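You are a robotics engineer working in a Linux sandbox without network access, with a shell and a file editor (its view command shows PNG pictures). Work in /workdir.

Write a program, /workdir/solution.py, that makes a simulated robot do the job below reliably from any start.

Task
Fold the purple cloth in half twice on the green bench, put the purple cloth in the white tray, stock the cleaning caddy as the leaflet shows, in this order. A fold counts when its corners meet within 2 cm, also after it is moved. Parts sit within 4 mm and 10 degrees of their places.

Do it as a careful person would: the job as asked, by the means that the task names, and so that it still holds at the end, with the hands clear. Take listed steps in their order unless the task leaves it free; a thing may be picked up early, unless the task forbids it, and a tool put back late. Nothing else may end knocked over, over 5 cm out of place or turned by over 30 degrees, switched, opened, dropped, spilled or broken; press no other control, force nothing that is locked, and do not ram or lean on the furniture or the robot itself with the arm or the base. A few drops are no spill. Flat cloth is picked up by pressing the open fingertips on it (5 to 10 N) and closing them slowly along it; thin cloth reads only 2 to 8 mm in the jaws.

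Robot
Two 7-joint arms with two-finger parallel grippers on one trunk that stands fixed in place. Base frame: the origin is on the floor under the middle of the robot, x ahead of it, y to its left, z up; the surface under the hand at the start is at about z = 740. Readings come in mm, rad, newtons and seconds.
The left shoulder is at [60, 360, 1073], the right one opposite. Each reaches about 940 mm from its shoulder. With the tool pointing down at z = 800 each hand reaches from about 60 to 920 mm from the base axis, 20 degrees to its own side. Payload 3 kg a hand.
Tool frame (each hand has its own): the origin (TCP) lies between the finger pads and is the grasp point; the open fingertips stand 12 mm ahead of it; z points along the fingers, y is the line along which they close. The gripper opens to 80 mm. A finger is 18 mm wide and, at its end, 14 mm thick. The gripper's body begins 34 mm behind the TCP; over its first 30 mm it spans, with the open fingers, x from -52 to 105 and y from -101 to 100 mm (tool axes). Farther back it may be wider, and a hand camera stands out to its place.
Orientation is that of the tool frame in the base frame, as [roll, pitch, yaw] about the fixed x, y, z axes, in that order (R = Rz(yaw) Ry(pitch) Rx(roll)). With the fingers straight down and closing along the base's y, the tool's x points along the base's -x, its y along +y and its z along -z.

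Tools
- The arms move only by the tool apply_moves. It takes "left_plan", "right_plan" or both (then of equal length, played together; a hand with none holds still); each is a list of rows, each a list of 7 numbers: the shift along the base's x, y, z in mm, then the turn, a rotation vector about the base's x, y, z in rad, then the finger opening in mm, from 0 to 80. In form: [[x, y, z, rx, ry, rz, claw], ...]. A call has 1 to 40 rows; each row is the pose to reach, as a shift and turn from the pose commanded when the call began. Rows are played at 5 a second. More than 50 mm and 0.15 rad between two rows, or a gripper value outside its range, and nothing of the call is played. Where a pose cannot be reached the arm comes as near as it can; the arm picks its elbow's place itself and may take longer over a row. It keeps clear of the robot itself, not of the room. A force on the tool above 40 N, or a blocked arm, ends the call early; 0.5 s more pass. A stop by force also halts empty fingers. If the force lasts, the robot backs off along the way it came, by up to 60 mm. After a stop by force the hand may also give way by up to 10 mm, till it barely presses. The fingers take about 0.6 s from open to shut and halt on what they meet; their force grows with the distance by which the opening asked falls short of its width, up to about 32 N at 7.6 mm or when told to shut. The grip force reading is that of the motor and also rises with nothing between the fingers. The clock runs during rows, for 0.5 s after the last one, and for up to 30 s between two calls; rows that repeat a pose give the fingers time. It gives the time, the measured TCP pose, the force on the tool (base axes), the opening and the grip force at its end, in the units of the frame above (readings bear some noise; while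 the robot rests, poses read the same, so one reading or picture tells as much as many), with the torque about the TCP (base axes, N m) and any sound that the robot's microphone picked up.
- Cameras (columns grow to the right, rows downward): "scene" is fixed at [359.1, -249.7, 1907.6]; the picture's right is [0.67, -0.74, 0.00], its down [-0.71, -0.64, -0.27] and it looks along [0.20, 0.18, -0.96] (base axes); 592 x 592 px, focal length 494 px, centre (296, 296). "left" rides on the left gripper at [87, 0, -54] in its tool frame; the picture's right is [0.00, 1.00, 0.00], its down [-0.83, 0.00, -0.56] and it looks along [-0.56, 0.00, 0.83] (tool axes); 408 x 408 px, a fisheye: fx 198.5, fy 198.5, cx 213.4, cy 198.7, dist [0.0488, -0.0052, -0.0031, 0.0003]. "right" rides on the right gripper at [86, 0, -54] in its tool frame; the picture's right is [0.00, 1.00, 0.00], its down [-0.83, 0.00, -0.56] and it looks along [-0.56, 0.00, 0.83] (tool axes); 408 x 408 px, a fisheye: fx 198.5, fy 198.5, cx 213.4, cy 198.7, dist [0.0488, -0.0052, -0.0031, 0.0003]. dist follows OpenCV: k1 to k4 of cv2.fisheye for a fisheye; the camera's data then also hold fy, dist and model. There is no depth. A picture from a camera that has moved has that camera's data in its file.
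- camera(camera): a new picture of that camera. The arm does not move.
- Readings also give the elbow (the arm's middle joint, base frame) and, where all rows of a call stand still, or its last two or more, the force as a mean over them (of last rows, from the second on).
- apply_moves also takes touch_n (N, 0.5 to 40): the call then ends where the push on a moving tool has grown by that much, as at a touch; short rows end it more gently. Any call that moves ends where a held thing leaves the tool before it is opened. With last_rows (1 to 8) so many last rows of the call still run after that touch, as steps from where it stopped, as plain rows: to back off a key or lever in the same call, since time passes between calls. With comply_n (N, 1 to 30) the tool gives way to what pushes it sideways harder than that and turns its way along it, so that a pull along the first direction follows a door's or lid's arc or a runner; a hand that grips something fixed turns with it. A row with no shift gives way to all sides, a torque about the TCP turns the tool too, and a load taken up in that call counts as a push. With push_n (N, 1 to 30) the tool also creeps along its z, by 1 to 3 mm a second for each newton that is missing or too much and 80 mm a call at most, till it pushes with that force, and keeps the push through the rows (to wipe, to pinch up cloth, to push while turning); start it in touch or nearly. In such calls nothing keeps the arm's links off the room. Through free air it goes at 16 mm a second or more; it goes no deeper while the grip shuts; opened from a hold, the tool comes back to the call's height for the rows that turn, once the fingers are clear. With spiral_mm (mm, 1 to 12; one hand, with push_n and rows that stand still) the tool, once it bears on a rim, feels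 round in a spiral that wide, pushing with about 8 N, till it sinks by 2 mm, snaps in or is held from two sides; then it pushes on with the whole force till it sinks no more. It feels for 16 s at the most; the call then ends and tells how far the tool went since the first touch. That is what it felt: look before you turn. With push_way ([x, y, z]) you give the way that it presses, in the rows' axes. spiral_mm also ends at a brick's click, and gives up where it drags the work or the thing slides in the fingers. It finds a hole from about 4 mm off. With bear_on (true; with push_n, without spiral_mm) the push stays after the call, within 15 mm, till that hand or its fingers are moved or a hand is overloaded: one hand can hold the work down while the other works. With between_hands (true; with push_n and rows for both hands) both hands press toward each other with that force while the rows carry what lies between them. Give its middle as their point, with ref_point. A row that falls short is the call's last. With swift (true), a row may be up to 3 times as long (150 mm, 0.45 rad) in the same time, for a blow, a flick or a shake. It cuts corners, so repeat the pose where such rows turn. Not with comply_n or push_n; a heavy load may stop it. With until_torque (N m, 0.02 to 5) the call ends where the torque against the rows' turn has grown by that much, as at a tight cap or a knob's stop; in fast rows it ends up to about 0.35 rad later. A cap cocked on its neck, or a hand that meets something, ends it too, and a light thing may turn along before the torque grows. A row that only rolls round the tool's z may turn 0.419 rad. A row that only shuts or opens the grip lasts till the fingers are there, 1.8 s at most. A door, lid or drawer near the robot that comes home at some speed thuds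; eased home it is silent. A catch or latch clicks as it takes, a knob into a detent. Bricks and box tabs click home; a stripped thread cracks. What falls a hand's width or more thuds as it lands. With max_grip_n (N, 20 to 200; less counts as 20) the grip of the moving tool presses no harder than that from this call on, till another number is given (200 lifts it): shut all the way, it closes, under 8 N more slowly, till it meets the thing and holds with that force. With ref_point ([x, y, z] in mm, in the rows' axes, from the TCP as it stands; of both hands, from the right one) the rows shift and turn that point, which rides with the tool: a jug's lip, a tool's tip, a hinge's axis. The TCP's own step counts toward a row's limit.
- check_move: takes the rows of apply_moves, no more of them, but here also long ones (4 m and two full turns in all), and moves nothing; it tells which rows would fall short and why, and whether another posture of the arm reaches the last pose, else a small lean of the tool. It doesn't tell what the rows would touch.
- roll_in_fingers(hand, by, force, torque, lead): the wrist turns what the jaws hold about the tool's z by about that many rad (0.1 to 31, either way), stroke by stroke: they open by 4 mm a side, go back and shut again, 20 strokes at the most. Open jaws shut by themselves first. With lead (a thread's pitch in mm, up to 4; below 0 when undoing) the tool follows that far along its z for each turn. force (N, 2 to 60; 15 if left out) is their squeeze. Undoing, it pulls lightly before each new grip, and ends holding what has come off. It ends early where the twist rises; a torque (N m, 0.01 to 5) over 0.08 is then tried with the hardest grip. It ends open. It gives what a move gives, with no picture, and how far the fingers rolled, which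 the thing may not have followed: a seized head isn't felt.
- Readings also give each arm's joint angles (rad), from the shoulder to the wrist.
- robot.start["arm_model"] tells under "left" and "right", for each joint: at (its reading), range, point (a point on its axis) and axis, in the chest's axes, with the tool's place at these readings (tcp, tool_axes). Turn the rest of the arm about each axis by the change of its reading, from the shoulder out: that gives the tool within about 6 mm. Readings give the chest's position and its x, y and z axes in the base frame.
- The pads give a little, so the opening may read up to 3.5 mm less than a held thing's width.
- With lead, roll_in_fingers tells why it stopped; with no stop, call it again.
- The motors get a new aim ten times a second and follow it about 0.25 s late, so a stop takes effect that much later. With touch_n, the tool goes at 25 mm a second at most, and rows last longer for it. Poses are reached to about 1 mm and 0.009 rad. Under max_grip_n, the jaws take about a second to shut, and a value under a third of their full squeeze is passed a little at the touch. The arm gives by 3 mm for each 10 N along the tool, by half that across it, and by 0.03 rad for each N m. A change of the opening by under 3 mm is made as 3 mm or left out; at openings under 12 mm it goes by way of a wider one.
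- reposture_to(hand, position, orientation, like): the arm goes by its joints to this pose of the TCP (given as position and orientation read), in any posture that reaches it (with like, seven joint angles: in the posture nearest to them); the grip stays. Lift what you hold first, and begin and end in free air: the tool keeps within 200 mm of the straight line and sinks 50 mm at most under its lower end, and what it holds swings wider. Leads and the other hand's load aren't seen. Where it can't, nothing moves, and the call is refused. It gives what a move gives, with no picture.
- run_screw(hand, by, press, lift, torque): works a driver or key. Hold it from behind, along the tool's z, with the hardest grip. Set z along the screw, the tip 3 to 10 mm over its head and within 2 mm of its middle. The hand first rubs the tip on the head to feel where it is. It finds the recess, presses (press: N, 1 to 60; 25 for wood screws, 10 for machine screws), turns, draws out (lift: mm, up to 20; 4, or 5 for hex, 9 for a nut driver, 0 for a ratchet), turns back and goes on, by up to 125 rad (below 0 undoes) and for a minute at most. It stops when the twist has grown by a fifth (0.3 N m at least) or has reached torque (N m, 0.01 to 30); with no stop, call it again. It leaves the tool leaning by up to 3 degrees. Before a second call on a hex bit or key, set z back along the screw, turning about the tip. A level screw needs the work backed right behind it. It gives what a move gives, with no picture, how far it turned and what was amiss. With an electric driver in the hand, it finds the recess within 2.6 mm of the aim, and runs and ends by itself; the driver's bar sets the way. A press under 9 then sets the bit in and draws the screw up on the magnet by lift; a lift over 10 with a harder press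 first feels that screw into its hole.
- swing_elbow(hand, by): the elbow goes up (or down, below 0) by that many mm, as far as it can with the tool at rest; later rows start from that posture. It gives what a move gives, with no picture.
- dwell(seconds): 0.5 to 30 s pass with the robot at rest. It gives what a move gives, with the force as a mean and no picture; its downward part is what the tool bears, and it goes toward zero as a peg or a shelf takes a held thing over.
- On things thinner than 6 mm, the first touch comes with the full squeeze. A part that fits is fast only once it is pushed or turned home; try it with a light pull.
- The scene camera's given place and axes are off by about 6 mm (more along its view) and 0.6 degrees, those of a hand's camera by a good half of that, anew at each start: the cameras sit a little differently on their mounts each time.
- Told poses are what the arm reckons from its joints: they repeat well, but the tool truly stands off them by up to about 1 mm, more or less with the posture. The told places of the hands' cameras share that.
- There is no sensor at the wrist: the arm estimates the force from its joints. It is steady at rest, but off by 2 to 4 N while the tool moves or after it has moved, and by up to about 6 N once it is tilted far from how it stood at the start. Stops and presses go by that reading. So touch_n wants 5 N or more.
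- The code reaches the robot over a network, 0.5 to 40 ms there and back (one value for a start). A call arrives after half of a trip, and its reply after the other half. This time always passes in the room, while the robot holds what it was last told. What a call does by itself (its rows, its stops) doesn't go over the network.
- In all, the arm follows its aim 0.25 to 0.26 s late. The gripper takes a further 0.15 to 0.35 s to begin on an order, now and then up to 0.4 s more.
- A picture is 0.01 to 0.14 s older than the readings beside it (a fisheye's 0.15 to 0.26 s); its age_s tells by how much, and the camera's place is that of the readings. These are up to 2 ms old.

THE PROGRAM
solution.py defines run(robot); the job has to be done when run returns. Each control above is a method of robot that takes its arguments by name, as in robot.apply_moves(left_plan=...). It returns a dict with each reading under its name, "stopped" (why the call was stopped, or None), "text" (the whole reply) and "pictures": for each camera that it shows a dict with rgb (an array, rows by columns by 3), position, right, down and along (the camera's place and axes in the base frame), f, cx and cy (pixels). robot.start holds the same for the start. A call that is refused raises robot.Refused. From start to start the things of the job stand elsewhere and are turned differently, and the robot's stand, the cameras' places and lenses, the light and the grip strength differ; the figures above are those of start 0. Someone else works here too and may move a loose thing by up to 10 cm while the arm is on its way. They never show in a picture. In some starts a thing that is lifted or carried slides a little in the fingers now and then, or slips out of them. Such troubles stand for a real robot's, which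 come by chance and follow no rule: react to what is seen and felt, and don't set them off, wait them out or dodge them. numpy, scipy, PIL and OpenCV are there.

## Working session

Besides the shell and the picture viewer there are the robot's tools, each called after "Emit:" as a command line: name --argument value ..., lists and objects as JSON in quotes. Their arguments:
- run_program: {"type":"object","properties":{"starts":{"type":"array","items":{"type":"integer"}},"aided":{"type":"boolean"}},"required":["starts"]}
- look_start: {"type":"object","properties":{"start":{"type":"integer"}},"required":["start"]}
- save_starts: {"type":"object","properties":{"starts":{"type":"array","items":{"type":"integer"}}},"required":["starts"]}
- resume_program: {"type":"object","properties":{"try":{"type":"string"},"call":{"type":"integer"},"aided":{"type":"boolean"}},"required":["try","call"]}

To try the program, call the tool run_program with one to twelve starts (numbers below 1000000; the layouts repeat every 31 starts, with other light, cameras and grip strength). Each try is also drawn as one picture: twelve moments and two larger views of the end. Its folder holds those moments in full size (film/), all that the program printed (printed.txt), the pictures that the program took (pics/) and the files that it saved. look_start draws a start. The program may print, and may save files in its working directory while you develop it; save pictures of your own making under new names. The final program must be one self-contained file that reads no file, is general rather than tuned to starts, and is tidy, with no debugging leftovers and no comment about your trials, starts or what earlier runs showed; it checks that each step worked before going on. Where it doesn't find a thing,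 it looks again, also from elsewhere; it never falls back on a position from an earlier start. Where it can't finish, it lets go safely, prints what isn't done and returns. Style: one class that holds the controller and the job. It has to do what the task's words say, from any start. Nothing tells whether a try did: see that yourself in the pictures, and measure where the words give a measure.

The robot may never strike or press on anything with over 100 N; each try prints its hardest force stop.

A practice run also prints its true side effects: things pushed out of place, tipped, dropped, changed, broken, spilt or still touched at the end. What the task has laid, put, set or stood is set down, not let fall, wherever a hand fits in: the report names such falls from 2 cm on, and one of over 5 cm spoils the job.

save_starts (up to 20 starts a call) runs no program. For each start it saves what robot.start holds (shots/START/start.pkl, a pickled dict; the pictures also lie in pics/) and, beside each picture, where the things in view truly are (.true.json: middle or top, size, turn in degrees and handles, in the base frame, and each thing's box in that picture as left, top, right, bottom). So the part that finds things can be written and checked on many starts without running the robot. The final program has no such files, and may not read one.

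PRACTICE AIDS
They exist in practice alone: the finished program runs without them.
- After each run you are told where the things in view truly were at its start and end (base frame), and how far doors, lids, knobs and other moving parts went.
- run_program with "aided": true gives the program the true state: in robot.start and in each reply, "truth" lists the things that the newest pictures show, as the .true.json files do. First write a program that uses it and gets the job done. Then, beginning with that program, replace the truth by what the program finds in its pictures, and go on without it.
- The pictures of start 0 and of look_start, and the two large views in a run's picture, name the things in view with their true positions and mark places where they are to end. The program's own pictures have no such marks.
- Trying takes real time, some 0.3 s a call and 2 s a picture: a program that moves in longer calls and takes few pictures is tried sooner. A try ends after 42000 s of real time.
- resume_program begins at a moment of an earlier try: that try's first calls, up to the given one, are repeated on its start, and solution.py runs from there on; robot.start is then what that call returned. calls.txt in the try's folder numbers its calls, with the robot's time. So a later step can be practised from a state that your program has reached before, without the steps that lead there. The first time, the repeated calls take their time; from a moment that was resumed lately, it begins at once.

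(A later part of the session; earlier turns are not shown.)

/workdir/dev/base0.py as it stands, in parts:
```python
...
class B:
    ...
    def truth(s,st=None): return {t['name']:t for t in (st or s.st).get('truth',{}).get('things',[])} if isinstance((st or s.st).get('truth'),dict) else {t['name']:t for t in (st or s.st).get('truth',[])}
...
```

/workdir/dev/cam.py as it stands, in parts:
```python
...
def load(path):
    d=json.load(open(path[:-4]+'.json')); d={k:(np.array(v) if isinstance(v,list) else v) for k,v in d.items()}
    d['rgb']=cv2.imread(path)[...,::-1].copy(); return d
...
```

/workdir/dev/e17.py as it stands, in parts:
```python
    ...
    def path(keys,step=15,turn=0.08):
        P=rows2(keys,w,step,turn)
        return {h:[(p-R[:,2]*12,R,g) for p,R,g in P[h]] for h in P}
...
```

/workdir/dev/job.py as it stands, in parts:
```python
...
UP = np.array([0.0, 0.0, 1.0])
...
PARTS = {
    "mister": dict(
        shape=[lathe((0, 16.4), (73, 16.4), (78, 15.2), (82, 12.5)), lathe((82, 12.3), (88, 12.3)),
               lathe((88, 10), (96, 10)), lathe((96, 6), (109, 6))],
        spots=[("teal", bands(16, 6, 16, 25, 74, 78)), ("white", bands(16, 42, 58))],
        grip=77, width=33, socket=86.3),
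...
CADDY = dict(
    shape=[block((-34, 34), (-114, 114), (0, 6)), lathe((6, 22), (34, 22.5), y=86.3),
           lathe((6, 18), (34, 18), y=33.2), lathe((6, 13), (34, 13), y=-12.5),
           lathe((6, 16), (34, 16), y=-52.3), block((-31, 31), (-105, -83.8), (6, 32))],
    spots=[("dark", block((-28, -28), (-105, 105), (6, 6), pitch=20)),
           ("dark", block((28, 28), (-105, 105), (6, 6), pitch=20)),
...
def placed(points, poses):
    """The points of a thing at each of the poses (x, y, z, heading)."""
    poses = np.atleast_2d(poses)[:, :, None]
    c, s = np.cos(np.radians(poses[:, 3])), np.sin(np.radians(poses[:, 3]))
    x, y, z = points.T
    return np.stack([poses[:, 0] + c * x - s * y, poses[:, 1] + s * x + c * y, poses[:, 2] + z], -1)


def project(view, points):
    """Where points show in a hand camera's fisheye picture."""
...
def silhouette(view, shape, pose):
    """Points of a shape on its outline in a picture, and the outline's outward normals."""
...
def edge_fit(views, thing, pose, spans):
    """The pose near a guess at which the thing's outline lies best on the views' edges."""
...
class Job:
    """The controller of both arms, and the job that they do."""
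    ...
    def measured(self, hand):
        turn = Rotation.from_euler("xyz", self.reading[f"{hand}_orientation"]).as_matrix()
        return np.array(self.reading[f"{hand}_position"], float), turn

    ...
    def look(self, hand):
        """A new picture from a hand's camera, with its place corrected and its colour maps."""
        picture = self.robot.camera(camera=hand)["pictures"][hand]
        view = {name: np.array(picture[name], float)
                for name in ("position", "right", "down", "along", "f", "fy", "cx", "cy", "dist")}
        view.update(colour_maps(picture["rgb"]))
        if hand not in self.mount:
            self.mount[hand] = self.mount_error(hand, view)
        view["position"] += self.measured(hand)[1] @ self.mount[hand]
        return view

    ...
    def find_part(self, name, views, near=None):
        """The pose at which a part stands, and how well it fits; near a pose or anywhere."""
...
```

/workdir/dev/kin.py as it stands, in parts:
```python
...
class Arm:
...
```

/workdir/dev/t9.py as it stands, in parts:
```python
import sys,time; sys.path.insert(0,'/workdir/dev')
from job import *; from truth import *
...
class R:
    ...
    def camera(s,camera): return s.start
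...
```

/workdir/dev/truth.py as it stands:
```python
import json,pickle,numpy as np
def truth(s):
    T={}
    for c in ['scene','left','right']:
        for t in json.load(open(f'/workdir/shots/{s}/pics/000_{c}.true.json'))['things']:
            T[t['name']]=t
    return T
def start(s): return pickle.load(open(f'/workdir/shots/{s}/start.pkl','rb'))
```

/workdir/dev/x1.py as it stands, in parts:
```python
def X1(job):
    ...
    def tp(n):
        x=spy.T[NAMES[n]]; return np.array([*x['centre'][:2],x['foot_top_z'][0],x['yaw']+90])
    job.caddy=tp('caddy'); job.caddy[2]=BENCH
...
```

```bash
cd /workdir; for d in $(ls -d runs/* | tail -6); do echo "== $d"; grep -E '^>>|MOVED|Error|^END' $d/printed.txt | cut -c1-330 | sed 's/^\(END t[0-9]* real [0-9]*\).*/\1/'; done
```

```text
== runs/036_start0
>> mister: grip [ 1  0 23] t0 g32.8 |32.3 [ 1  0 23] t0 g32.8 | [ 1  0 23] t0 g32.8 | [ 1  0 23] t0 g32.8 | [ 1  0 23] t0 g32.8 |hover [ 1  1 23] t0 g32.8 | left 0.0 ([546.0, 374.0], 748.0, -126.0, 0)
>> cap: grip [1 0 4] t0 g25.7 |32.1 [1 1 4] t0 g25.7 | [1 1 5] t0 g25.7 | [1 1 4] t0 g25.7 | [1 1 4] t0 g25.7 |hover [1 1 4] t0 g25.7 | left 1.3 pushed 0.0 True ([548.0, 374.0], 836.0, 89.0, 0)
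>> blower: grip [-1  0 39] t0 g6.2 |32.2 [ 0  0 38] t0 g6.2 | [ 0  0 39] t0 g6.2 | [ 0  0 39] t0 g6.2 | [-1  0 39] t0 g6.2 |hover [ 0  0 39] t0 g6.2 | left 0.0 ([547.0, 321.0], 748.0, 22.0, 0)
>> brush: grip [ 7  0 17] t1 g14.4 |32.3 [ 8  0 18] t1 g14.4 | [ 8  0 17] t1 g14.4 | [ 7  0 18] t1 g14.4 | [ 7  0 18] t1 g14.4 |hover [ 7  0 17] t1 g14.4 | left 0.0 ([548.0, 276.0], 748.0, -50.0, 0)
>> swab tube: grip [10  0 24] t0 g23.4 |31.8 [11  0 24] t0 g23.4 | [10  0 23] t0 g23.4 | [10  0 24] t1 g23.4 | [11  0 24] t1 g23.4 |hover [11  0 24] t1 g23.4 | left 0.0 ([546.0, 235.0], 748.0, 40.0, 0)
>> squeegee: grip [ 0  0 15] t0 g51.5 |32.1 [ 0  0 15] t0 g51.5 | [ 0  0 15] t0 g51.5 | [ 0  0 15] t0 g51.5 | [-1  0 15] t0 g51.5 |hover [-1  0 15] t0 g51.5 | left 0.0 ([547.0, 194.0], 748.0, 90.0, 0)
END t136 real 102
== runs/036_start1
>> mister: grip [ 0  0 23] t0 g32.7 |36.6 [ 0 -1 24] t0 g32.7 | [ 0  0 23] t0 g32.7 | [-1  0 23] t0 g32.7 | [ 0  0 24] t0 g32.7 |hover [ 0  0 23] t0 g32.7 | left 0.0 ([547.0, 474.0], 748.0, -7.0, 0)
>> cap: grip [-1  0  5] t0 g25.5 |37.2 [0 0 5] t0 g25.5 | [0 0 5] t0 g25.5 | [-1  0  5] t0 g25.5 | [-1  0  5] t0 g25.5 |hover [-1  0  4] t0 g25.5 | left 2.1 pushed 0.4 True ([548.0, 474.0], 836.0, -65.0, 0)
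>> blower: grip [-1  0 38] t0 g6.0 |36.9 [ 0  0 37] t1 g6.0 | [ 0  0 38] t1 g6.0 | [-1  0 37] t1 g6.0 | [ 0  1 37] t0 g6.0 |hover [-1  0 38] t0 g6.0 | left 0.0 ([547.0, 421.0], 748.0, -135.0, 0)
>> brush: grip [ 0  0 20] t0 g14.1 |36.9 [ 0  0 20] t1 g14.1 | [ 0  0 20] t1 g14.1 | [ 0 -1 20] t1 g14.1 | [ 0 -1 20] t1 g14.1 |hover [ 1  0 20] t1 g14.1 | left 0.0 ([546.0, 376.0], 748.0, -126.0, 0)
>> swab tube: grip [10  0 23] t0 g24.0 |36.5 [10  0 23] t0 g24.0 | [10  0 23] t0 g24.0 | [10  0 23] t0 g23.7 | [ 9  0 23] t0 g23.7 |hover [10  0 23] t0 g23.7 | left 0.1 ([547.0, 336.0], 748.0, 54.0, 0)
>> squeegee: grip [ 0  0 15] t0 g51.3 |37.1 [ 0  0 15] t0 g51.3 | [ 0  0 15] t0 g51.3 | [ 0  0 15] t0 g51.3 | [ 0  0 15] t0 g51.3 |hover [ 0  0 15] t0 g51.3 | left 0.0 ([547.0, 294.0], 748.0, -90.0, 0)
END t143 real 104
== runs/036_start2
>> mister: grip [ 0  0 22] t0 g33.0 |30.2 [ 0  1 23] t0 g33.0 | [ 0  1 23] t0 g33.0 | EXC a move ended early: stopped in row 10 (left hand): the held thing left the tool; at [547.0, 374.2, 951.6] ([623.0, 337.0], 740.0, -90.0, 0)
>> cap:  EXC no way to grip the cap at [547.0, 374.5, 951.6] ([857.0, 247.0], 740.0, 111.0, 0)
>> blower: grip [ 1  0 38] t1 g6.4 |29.8 [ 1  0 38] t1 g6.4 | [ 1  0 38] t1 g6.4 | [ 1  0 38] t1 g6.4 | [ 1  0 38] t1 g6.4 |hover [ 0  0 38] t1 g6.4 | left 0.0 ([547.0, 321.0], 748.0, 175.0, 0)
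>> brush: grip [ 1  1 20] t1 g14.4 |29.6 [ 0  1 20] t1 g14.4 | [ 1  1 20] t1 g14.4 | [ 1  0 19] t1 g14.4 | [ 1  0 19] t1 g14.4 |hover [ 1  0 20] t1 g14.4 | left 0.0 ([546.0, 276.0], 748.0, 172.0, 0)
>> swab tube: grip [ 9  0 24] t1 g23.4 |30.1 [ 9  0 23] t1 g23.4 | [ 9  0 23] t0 g23.4 | [ 9 -1 23] t0 g23.4 | [10  0 23] t0 g23.4 |hover [ 9  0 23] t0 g23.4 | left 0.0 ([547.0, 236.0], 748.0, 133.0, 0)
>> squeegee: grip [-5  1 13] t0 g52.0 |29.7 [-5  0 14] t0 g52.0 | [-5  0 14] t0 g52.0 | [-5  1 14] t0 g52.0 | [-5  1 14] t0 g52.0 |hover [-5  0 14] t0 g52.0 | left 0.0 ([548.0, 194.0], 748.0, -90.0, 0)
END t120 real 88
== runs/036_start3
>> mister: grip [ 1  0 22] t0 g33.1 |20.9 [ 0  0 22] t0 g33.1 | [ 0  0 22] t0 g33.1 | [ 0  0 22] t0 g33.1 | [ 0  0 23] t0 g33.1 |hover [ 0  0 22] t0 g33.1 | left 0.0 ([547.0, 424.0], 748.0, 78.0, 0)
>> cap: grip [0 0 4] t1 g25.4 |20.9 [ 0 -1  5] t1 g25.0 | [-1  0  4] t1 g25.0 | [-1  0  4] t1 g25.0 | [0 0 4] t1 g25.0 |hover [-1  0  4] t1 g25.0 | left 1.6 pushed 0.3 True ([548.0, 423.0], 836.0, 130.0, 0)
>> blower:  EXC a move ended early: stopped in row 2 (left hand): the held thing left the tool;  at [736.5, 484.6, 834.0] ([737.0, 485.0], 740.0, 113.0, 0)
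>> brush: grip [ 0  0 19] t0 g14.4 |20.7 [ 0  0 19] t0 g14.4 | [ 0  0 19] t0 g14.4 | [ 0  0 19] t0 g14.4 | [ 0  0 19] t0 g14.4 |hover [ 0 -1 19] t0 g14.4 | left 0.0 ([547.0, 325.0], 748.0, -84.0, 0)
>> swab tube: grip [ 5  0 24] t0 g24.2 |21.3 [ 6  0 24] t0 g24.2 | [ 5  0 24] t0 g24.2 | EXC a move ended early: stopped in row 6 (left hand): the held thing left the tool;  at [594.3, 303.6, 940.7] ([632.0, 252.0], 738.0, -40.0, 89)
>> squeegee:  EXC 'squeegee' at [594.2, 303.3, 940.7] ([665.0, 208.0], 740.0, 100.0, 90)
END t102 real 78
== runs/036_start4
>> mister: grip [ 0  1 22] t0 g32.8 |25.6 [ 0  1 22] t0 g32.8 | [ 0  1 22] t0 g32.8 | [-1  0 22] t0 g32.8 | [-1  0 22] t0 g32.8 |hover [ 0  0 22] t0 g32.8 | left 0.0 ([547.0, 375.0], 748.0, -115.0, 0)
>> cap: grip [0 0 3] t0 g25.5 |25.2 [0 0 3] t0 g25.5 | [0 0 4] t0 g25.5 | [0 0 3] t0 g25.5 | [0 0 3] t0 g25.5 |hover [0 1 4] t0 g25.5 | left 0.0 pushed -1.1 True ([548.0, 375.0], 836.0, 148.0, 0)
>> blower: grip [-1  0 39] t1 g6.4 |25.1 [ 0  0 38] t1 g6.4 | [-1  0 38] t1 g6.4 | [-1  1 38] t1 g6.4 | [ 0  1 38] t1 g6.4 |hover [ 0  0 38] t1 g6.4 | left 0.0 ([547.0, 322.0], 748.0, 150.0, 0)
>> brush: grip [ 8  0 18] t1 g14.3 |24.9 [ 8  0 17] t1 g14.3 | [ 8  0 18] t1 g14.3 | [ 8  0 18] t1 g14.3 | [ 8  0 18] t1 g14.3 |hover [ 8  0 18] t1 g14.3 | left 0.0 ([547.0, 277.0], 748.0, -114.0, 0)
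>> swab tube: grip [-5  1 25] t0 g24.0 |25.3 [-5  0 25] t0 g24.0 | [-5  0 25] t0 g24.0 | [-5  0 25] t0 g24.0 | [-4  0 25] t0 g24.0 |hover [-4  0 25] t0 g24.0 | left 0.0 ([547.0, 236.0], 748.0, 40.0, 0)
>> squeegee: grip [ 0  0 15] t0 g51.5 |25.3 [ 0  0 15] t0 g51.5 | [ 0  0 15] t0 g51.5 | [-1  0 15] t0 g51.5 | [ 0  0 15] t0 g51.5 |hover [ 0  0 15] t0 g51.5 | left 0.0 ([547.0, 194.0], 748.0, 90.0, 0)
END t149 real 116
== runs/036_start5
>> mister: grip [-1  0 22] t0 g32.2 |38.1 EXC a move ended early: stopped in row 6 (left hand): the held thing left the tool;  at [811.6, 376.6, 952.9] ([879.0, 389.0], 738.0, 96.0, 90)
>> cap: grip [0 0 4] t0 g25.0 |38.1 [0 0 3] t0 g25.0 | [-1  1  3] t0 g25.0 | [-1  1  3] t0 g25.0 | [-1  0  3] t0 g25.0 |hover [0 0 3] t0 g25.0 | left 0.0 pushed -36.5 False ([547.0, 424.0], 748.0, 133.0, 0)
>> blower: grip [ 0  1 38] t1 g6.2 |37.9 [ 0  1 38] t1 g6.2 | [ 0  1 38] t1 g6.2 | [-1  1 38] t1 g6.2 | [-1  1 38] t0 g6.2 |hover [ 0  0 38] t0 g6.2 | left 0.0 ([548.0, 371.0], 748.0, -160.0, 0)
>> brush: grip [ 0  0 19] t1 g14.0 |38.2 [ 0 -1 19] t1 g14.0 | [ 0 -1 19] t1 g14.0 | [ 0 -1 19] t1 g14.0 | [ 0  0 19] t1 g14.0 |hover [-1  0 19] t1 g14.0 | left 0.0 ([546.0, 326.0], 748.0, -57.0, 0)
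>> swab tube: grip [10  1 24] t0 g24.1 |38.2 [10  0 24] t1 g24.1 | [10  0 23] t1 g24.1 | [10  0 23] t1 g24.1 | [10  0 23] t1 g24.1 |hover [ 9  1 23] t1 g24.1 | left 0.0 ([546.0, 285.0], 748.0, -1.0, 0)
>> squeegee: grip [ 0  0 15] t0 g51.6 |37.6 [ 0  0 15] t0 g51.6 | [ 0  0 15] t0 g51.5 | [ 0  0 15] t0 g51.5 | [ 0  0 15] t0 g51.5 |hover [ 0  0 15] t0 g51.5 | left 0.0 ([547.0, 244.0], 748.0, 90.0, 0)
END t140 real 101
```

```bash
cd /workdir && grep -v '^$' runs/036_start3/printed.txt | cut -c1-260 | sed -n 3,9p; sed -n 30,39p runs/036_start3/calls.txt; grep -v '^$' runs/036_start2/printed.txt | cut -c1-300 | sed -n 3,7p; python - <<'E'
import sys; sys.path.insert(0,'dev')
from kin import *
np.set_printoptions(precision=2,suppress=True,linewidth=150)
a=Arm(start(0),'left'); print(np.c_[a.at,a.range])
E
```

```text
>> mister: grip [ 1  0 22] t0 g33.1 |20.9 [ 0  0 22] t0 g33.1 | [ 0  0 22] t0 g33.1 | [ 0  0 22] t0 g33.1 | [ 0  0 23] t0 g33.1 |hover [ 0  0 22] t0 g33.1 | left 0.0 ([547.0, 424.0], 748.0, 78.0, 0)
#19 t28 plan_grip cap [[803.7 520.  745.3  67.5   0.   12. ] [544.5 424.3 841.3  90.    0.   12. ]] | true ([806.0, 519.0], 740.0, 105.0, 0) jaws 47.2 80.0
   #29 t47 ["stopped in row 8 (left hand): the force on the tool changed by as much as was asked; the commanded pose now lies on the row's line, as far along as th"] L [547.6, 423.7, 854.6] [-2.1, 0.2, 2.0] 25.0 R [449.9, -399.7, 1061.9] [0.1, -2.4, -1.3] 80.0
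   #30 t48 ['heard: snap'] L [550.2, 424.0, 853.3] [-5.3, 2.0, 29.1] 25.4 R [449.2, -400.0, 1061.8] [0.4, -2.6, -1.3] 80.0
>> cap: grip [0 0 4] t1 g25.4 |20.9 [ 0 -1  5] t1 g25.0 | [-1  0  4] t1 g25.0 | [-1  0  4] t1 g25.0 | [0 0 4] t1 g25.0 |hover [-1  0  4] t1 g25.0 | left 1.6 pushed 0.3 True ([548.0, 423.0], 836.0, 130.0, 0)
#33 t51 plan_grip blower [[738.  485.  825.  142.5   0.    0. ] [547.  371.2 833.  142.5   0.    0. ]] | true ([738.0, 485.0], 740.0, 119.0, 0) jaws 40.2 80.0
   #36 t59 ['stopped in row 2 (left hand): the held thing left the tool; the commanded pose is now the measured one'] L [736.5, 484.6, 834.0] [-1.1, 1.7, 2.9] 17.9 R [449.8, -399.6, 1061.7] [0.3, -2.1, -0.9] 80.0
30 48.3 s apply_moves
31 50.0 s apply_moves
32 51.4 s apply_moves
33 52.2 s check_move
34 55.7 s apply_moves
35 57.9 s apply_moves
36 58.7 s apply_moves
37 59.8 s apply_moves
38 61.4 s apply_moves
39 62.4 s check_move
   #12 t17 ['heard: thud', 'stopped in row 10 (left hand): the held thing left the tool; the commanded pose is now the measured one'] L [547.0, 374.2, 951.6] [0.7, 0.3, 0.5] 0.0 R [450.1, -399.6, 1062.1] [-1.1, 0.2, -1.2] 80.0
>> mister: grip [ 0  0 22] t0 g33.0 |30.2 [ 0  1 23] t0 g33.0 | [ 0  1 23] t0 g33.0 | EXC a move ended early: stopped in row 10 (left hand): the held thing left the tool; at [547.0, 374.2, 951.6] ([623.0, 337.0], 740.0, -90.0, 0)
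   check left hand would fall short: row 6 (row 6: the arm is stretched; short by 23.0 mm and 0.0 rad; another posture of the arm reaches the last po
   check left hand would fall short: row 6 (row 6: the arm is stretched; short by 23.0 mm and 0.0 rad; another posture of the arm reaches the last po
   check left hand would fall short: row 6 (row 6: the arm is stretched; short by 23.0 mm and 0.0 rad; another posture of the arm reaches the last po
[[ 0.04 -2.86  2.86]
 [-0.27 -1.73  1.73]
 [ 0.07 -2.86  2.86]
 [ 2.34  0.1   3.04]
 [ 0.02 -2.86  2.86]
 [ 1.07 -0.58  3.12]
 [ 0.1  -3.65  2.08]]
```

```bash
cd /workdir && cat > solution.py <<'E'
def run(robot):
    s=robot.start
    def p(s): print(s['time'],s['left_position'],s['left_force'],s['left_finger_gap'],s['left_grip_force'],s['stopped'],[(t['centre'],t['yaw'],t['tilt']) for t in s['truth'] if 'blower' in t['name']] if isinstance(s['truth'],list) else '')
    s.setdefault('stopped',None); p(s)
    for dz in (-15,-15,-15,-5,-5):
        if s['left_position'][2]+dz<833: break
        s=robot.apply_moves(left_plan=[[0,0,dz,0,0,0,27]]*2); p(s)
    robot.camera(camera='left')
E
```

```text
(no output)
```

Emit:
resume_program --try "036_start3" --call 35 --aided true

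```text
start 3: the program ran to its end; ended at 58 s after 1 calls; force stops 0; side effects: sc blower is still touched; picture: runs/037_start3/film.png
truly, at the start (base frame, mm): purple cloth middle [707.0, -37.0, 741.0], its own corners [[501.0, 110.0, 741.0], [558.0, -240.0, 741.0], [910.0, -180.0, 741.0], [855.0, 162.0, 741.0]], 100% lying open; green bench top [797.0, 333.0, 740.0], turned -90.0 degrees; tray top [715.0, -407.0, 744.0], turned -95.0 degrees; teal mister middle [766.0, 326.0, 794.0], turned 3.0 degrees; red dust blower middle [738.0, 485.0, 799.0], turned 119.0 degrees; yellow lens brush middle [784.0, 264.0, 792.0], turned -76.0 degrees; blue swab tube middle [721.0, 352.0, 781.0], turned 5.0 degrees; orange squeegee middle [656.0, 240.0, 771.0], turned -82.0 degrees; white mister cap middle [806.0, 519.0, 753.0], turned 105.0 degrees; cleaning caddy middle [547.0, 338.0, 757.0], turned -90.0 degrees; brass thumb nut middle [599.0, 588.0, 753.0], turned -90.0 degrees; white tray middle [715.0, -407.0, 755.0], turned -95.0 degrees; brass thumb nut middle [547.0, 628.0, 753.0], turned -90.0 degrees
truly, at the end (base frame, mm): purple cloth middle [707.0, -37.0, 741.0], its own corners [[501.0, 110.0, 741.0], [558.0, -240.0, 741.0], [910.0, -180.0, 741.0], [855.0, 162.0, 741.0]], 100% lying open; green bench top [797.0, 333.0, 740.0], turned -90.0 degrees; tray top [715.0, -407.0, 744.0], turned -95.0 degrees; teal mister middle [548.0, 423.0, 802.0], turned 78.0 degrees; red dust blower middle [737.0, 486.0, 799.0], turned 119.0 degrees; yellow lens brush middle [784.0, 264.0, 792.0], turned -76.0 degrees; blue swab tube middle [721.0, 352.0, 781.0], turned 5.0 degrees; orange squeegee middle [656.0, 240.0, 771.0], turned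 -82.0 degrees; white mister cap middle [548.0, 423.0, 849.0], turned 130.0 degrees; clear press plate middle [707.0, 648.0, 770.0], turned -90.0 degrees; brass thumb nut middle [599.0, 588.0, 753.0], turned -90.0 degrees; clamp rest middle [652.0, 648.0, 746.0], turned -90.0 degrees; brass thumb nut middle [599.0, 668.0, 753.0], turned -90.0 degrees; brass thumb nut middle [547.0, 628.0, 753.0], turned -90.0 degrees; cleaning caddy middle [547.0, 338.0, 757.0], turned -90.0 degrees; brass thumb nut middle [547.0, 708.0, 753.0], turned -90.0 degrees
57.9 [735.8, 484.9, 827.7] [-1.9, 0.6, 5.1] 27.7 2.9 None [([737.0, 486.0, 799.0], 119.0, 1)]
```

```bash
cd /workdir && cat > dev/t10.py <<'E'
import sys,pickle; sys.path.insert(0,'/workdir/dev')
from job import *; from truth import *
np.set_printoptions(precision=1,suppress=True,linewidth=190)
NAMES={'mister':'teal mister','cap':'white mister cap','blower':'red dust blower','brush':'yellow lens brush','swab tube':'blue swab tube','squeegee':'orange squeegee'}
P=pickle.load(open('runs/035_start0/pics.pkl','rb'))
class R:
    def __init__(s,st): s.start=st
    def camera(s,camera): return {'pictures':{camera:s.pic}}
for sh in (0,-0.5):
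  r=R(start(0)); j=Job(r); j.edge=452; j.back=897
  for p in P:
    if p['cam']!='left': continue
    r.pic=dict(p['pic']); r.pic['cx']+=sh; r.pic['cy']+=sh; j.reading=p['read']; v=j.look('left')
    w=p['where']; T=p['truth']; F=j.measured('left')[1]; d=F[:,0]*[1,1,0]; d/=np.linalg.norm(d); e=F[:,1]
    c=edge_fit([v],CADDY,[547,288,740,0],(5,5,0,2)); o=f"{p['call']} {w} caddy {np.array([(c[:3]-[547,288,740])@k for k in (d,e)])} {c[3]:.1f}"
    if w.startswith('take') or not w:
      for n in ([w.split(':')[1]] if w else PARTS):
        t=T[NAMES[n]]; tp=np.array([*t['centre'][:2],740,t['yaw']+90]); q,f=j.find_part(n,[v],tp)
        o+=f" | {n[:4]} {np.array([(q-tp)[:3]@k for k in (d,e)])}"
    print(o)
  print(j.mount)
T={}
for s in range(12): T.update(truth(s))
for n,t in T.items():
    if 'size' in t and 'centre' in t: print(n,t['centre'],t['size'],t.get('foot_top_z'))
E
python dev/t10.py
```

```text
4  caddy [0.8 0.8] -0.2 | mist [2.8 0.5] | cap [ 4.5 -2.9] | blow [ 1.1 -0.1] | brus [ 0.8 -0.9] | swab [2.6 1.7] | sque [1.4 0.4]
6  caddy [0.2 0.5] -0.2 | mist [0.4 0.4] | cap [ 2.4 -0.6] | blow [-0.5  0.5] | brus [-0.2 -0.3] | swab [1.5 0.2] | sque [0.7 0.1]
8  caddy [0.5 0.4] -0.3 | mist [ 1.4 -0.3] | cap [ 3.8 -0.2] | blow [-0.1 -0.1] | brus [ 0.8 -0.9] | swab [2.4 0.5] | sque [1.5 0.5]
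13 take:mister caddy [-1.9  1.7] -0.5 | mist [1.9 0.1]
22 put:mister caddy [0.5 0.1] -0.5
28 put:mister caddy [ 0.1 -0.1] -0.3
33 take:cap caddy [ 7.8 -7.9] -3.1 | cap [2.4 0.1]
41 put:cap caddy [0.2 0.2] -0.3
47 put:cap caddy [-0.  -0.1] -0.3
52 take:blower caddy [-0.  0.] 0.1 | blow [ 0.3 -0.2]
61 put:blower caddy [-0.1  0.5] -0.2
66 put:blower caddy [0.  0.4] -0.2
71 take:brush caddy [-0.6 -2.4] 1.8 | brus [2.1 0.1]
78 put:brush caddy [-3.7  0.3] -0.2
83 put:brush caddy [-7.8 -0.4] -0.2
88 take:swab tube caddy [ 0.  -0.5] 0.0 | swab [1.4 1.1]
97 put:swab tube caddy [-3.   0.1] -0.3
103 put:swab tube caddy [-0.5 -0. ] -0.3
108 take:squeegee caddy [-0.1  3.2] 0.3 | sque [-0.4 -0.4]
{'left': array([-1.6, -0.8, -1.7])}
4  caddy [0.1 1.4] -0.2 | mist [2.1 0.9] | cap [ 3.2 -2.3] | blow [0.6 0.2] | brus [ 0.1 -0.5] | swab [1.8 2.2] | sque [0.8 1. ]
6  caddy [-0.2  0.9] -0.2 | mist [-0.5  1.3] | cap [1.1 0.5] | blow [-1.1  1.6] | brus [-0.9  0.6] | swab [1.  0.6] | sque [-0.1  0.8]
8  caddy [-0.2  1. ] -0.2 | mist [0.2 0.4] | cap [2.1 0.7] | blow [-0.8  0.6] | brus [-0.3 -0.1] | swab [1.5 1. ] | sque [0.5 1.1]
13 take:mister caddy [-2.5  2.2] -0.4 | mist [1.8 0.2]
22 put:mister caddy [0.3 0.5] -0.3
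28 put:mister caddy [-0.4  0.3] -0.2
33 take:cap caddy [ 7.8 -7.9] -3.1 | cap [2.2 0.1]
41 put:cap caddy [-0.2  0.5] -0.3
47 put:cap caddy [-0.4  0.2] -0.2
52 take:blower caddy [-0.5  0.2] 0.1 | blow [ 0.2 -0.1]
61 put:blower caddy [-0.5  0.7] -0.2
66 put:blower caddy [-0.4  0.8] -0.2
71 take:brush caddy [-0.8 -2.2] 1.9 | brus [1.9 0.2]
78 put:brush caddy [-3.9  0.4] -0.1
83 put:brush caddy [-7.8 -0.2] -0.2
88 take:swab tube caddy [-0.6  0.4] 0.2 | swab [1.3 1.1]
97 put:swab tube caddy [-3.2  0.3] -0.2
103 put:swab tube caddy [2.3 0.3] -0.2
108 take:squeegee caddy [-0.2  4. ] -0.4 | sque [-0.4 -0.2]
{'left': array([-1.5, -1. , -1.5])}
teal mister [857.0, 351.0, 794.0] [33.0, 33.0, 109.0] [740.0, 849.0]
red dust blower [684.0, 366.0, 799.0] [46.0, 46.0, 118.0] [740.0, 858.0]
yellow lens brush [776.0, 346.0, 792.0] [19.0, 19.0, 105.0] [740.0, 845.0]
blue swab tube [723.0, 139.0, 781.0] [23.0, 23.0, 82.0] [740.0, 822.0]
orange squeegee [777.0, 239.0, 771.0] [12.0, 52.0, 62.0] [740.0, 802.0]
white mister cap [804.0, 181.0, 753.0] [26.0, 26.0, 26.0] [740.0, 766.0]
cleaning caddy [547.0, 388.0, 757.0] [228.0, 68.0, 34.0] [740.0, 774.0]
brass thumb nut [599.0, 538.0, 753.0] [26.0, 26.0, 14.0] [746.0, 760.0]
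white tray [710.0, -454.0, 755.0] [250.0, 250.0, 30.0] [740.0, 770.0]
red frame [637.0, 833.0, 756.0] [71.0, 156.0, 8.0] [752.0, 760.0]
purple glue tube [772.0, 763.0, 829.0] [46.0, 28.0, 153.0] [753.0, 906.0]
new display [572.0, 1068.0, 753.0] [68.0, 153.0, 3.0] [752.0, 755.0]
glue stand [772.0, 763.0, 771.0] [70.0, 70.0, 62.0] [740.0, 802.0]
clamp rest [652.0, 598.0, 746.0] [180.0, 270.0, 13.0] [740.0, 753.0]
clear press plate [707.0, 698.0, 770.0] [168.0, 124.0, 35.0] [753.0, 788.0]
```

```bash
cd /workdir && cat > dev/t11.py <<'E'
import sys,pickle; sys.path.insert(0,'/workdir/dev')
from job import *; from truth import *
NAMES={'mister':'teal mister','cap':'white mister cap','blower':'red dust blower','brush':'yellow lens brush','swab tube':'blue swab tube','squeegee':'orange squeegee'}
P=pickle.load(open('runs/035_start0/pics.pkl','rb'))
class R:
    def __init__(s,st): s.start=st
    def camera(s,camera): return {'pictures':{camera:s.pic}}
r=R(start(0)); j=Job(r); ims=[]
for p in P:
    if p['cam']!='left': continue
    r.pic=dict(p['pic']); j.reading=p['read']; v=j.look('left'); w=p['where']
    if not w.startswith('take'): continue
    n=w.split(':')[1]; t=p['truth'][NAMES[n]]; tp=np.array([*t['centre'][:2],740,t['yaw']+90])
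    pts,_=silhouette(v,PARTS[n]['shape'],tp); px=project(v,placed(pts,tp)[0]); c=((px.min(0)+px.max(0))/2).astype(int); S=7; hw,hh=(50 if n=='squeegee' else 33),65
    im=cv2.resize(r.pic['rgb'],None,fx=S,fy=S,interpolation=cv2.INTER_CUBIC); im=np.clip(im*1.4,0,255).astype(np.uint8)
    for q in px: cv2.circle(im,tuple(((q+0.5)*S).astype(int)),2,(255,0,255),-1)
    if n!='squeegee':
        d=v['position']-tp[:3]; d[2]=0; d/=np.linalg.norm(d); allp=np.vstack(PARTS[n]['shape'])
        for z in range(0,100,10):
            if z>allp[:,2].max(): break
            rr={'mister':16.4,'cap':13,'blower':13,'brush':7.7,'swab tube':10.7}[n]
            q=project(v,tp[:3]+d*rr+UP*z); cv2.circle(im,tuple(((q+0.5)*S).astype(int)),2,(0,255,255),-1)
    ims.append(im[(c[1]-hh)*S:(c[1]+hh)*S,(c[0]-hw)*S:(c[0]+hw)*S][::-1,::-1])
out=np.hstack([ims[i] for i in (0,1,3,4)]); cv2.imwrite('view/a.png',out[...,::-1]); print(out.shape)
E
python dev/t11.py
```

```text
(910, 1848, 3)
```

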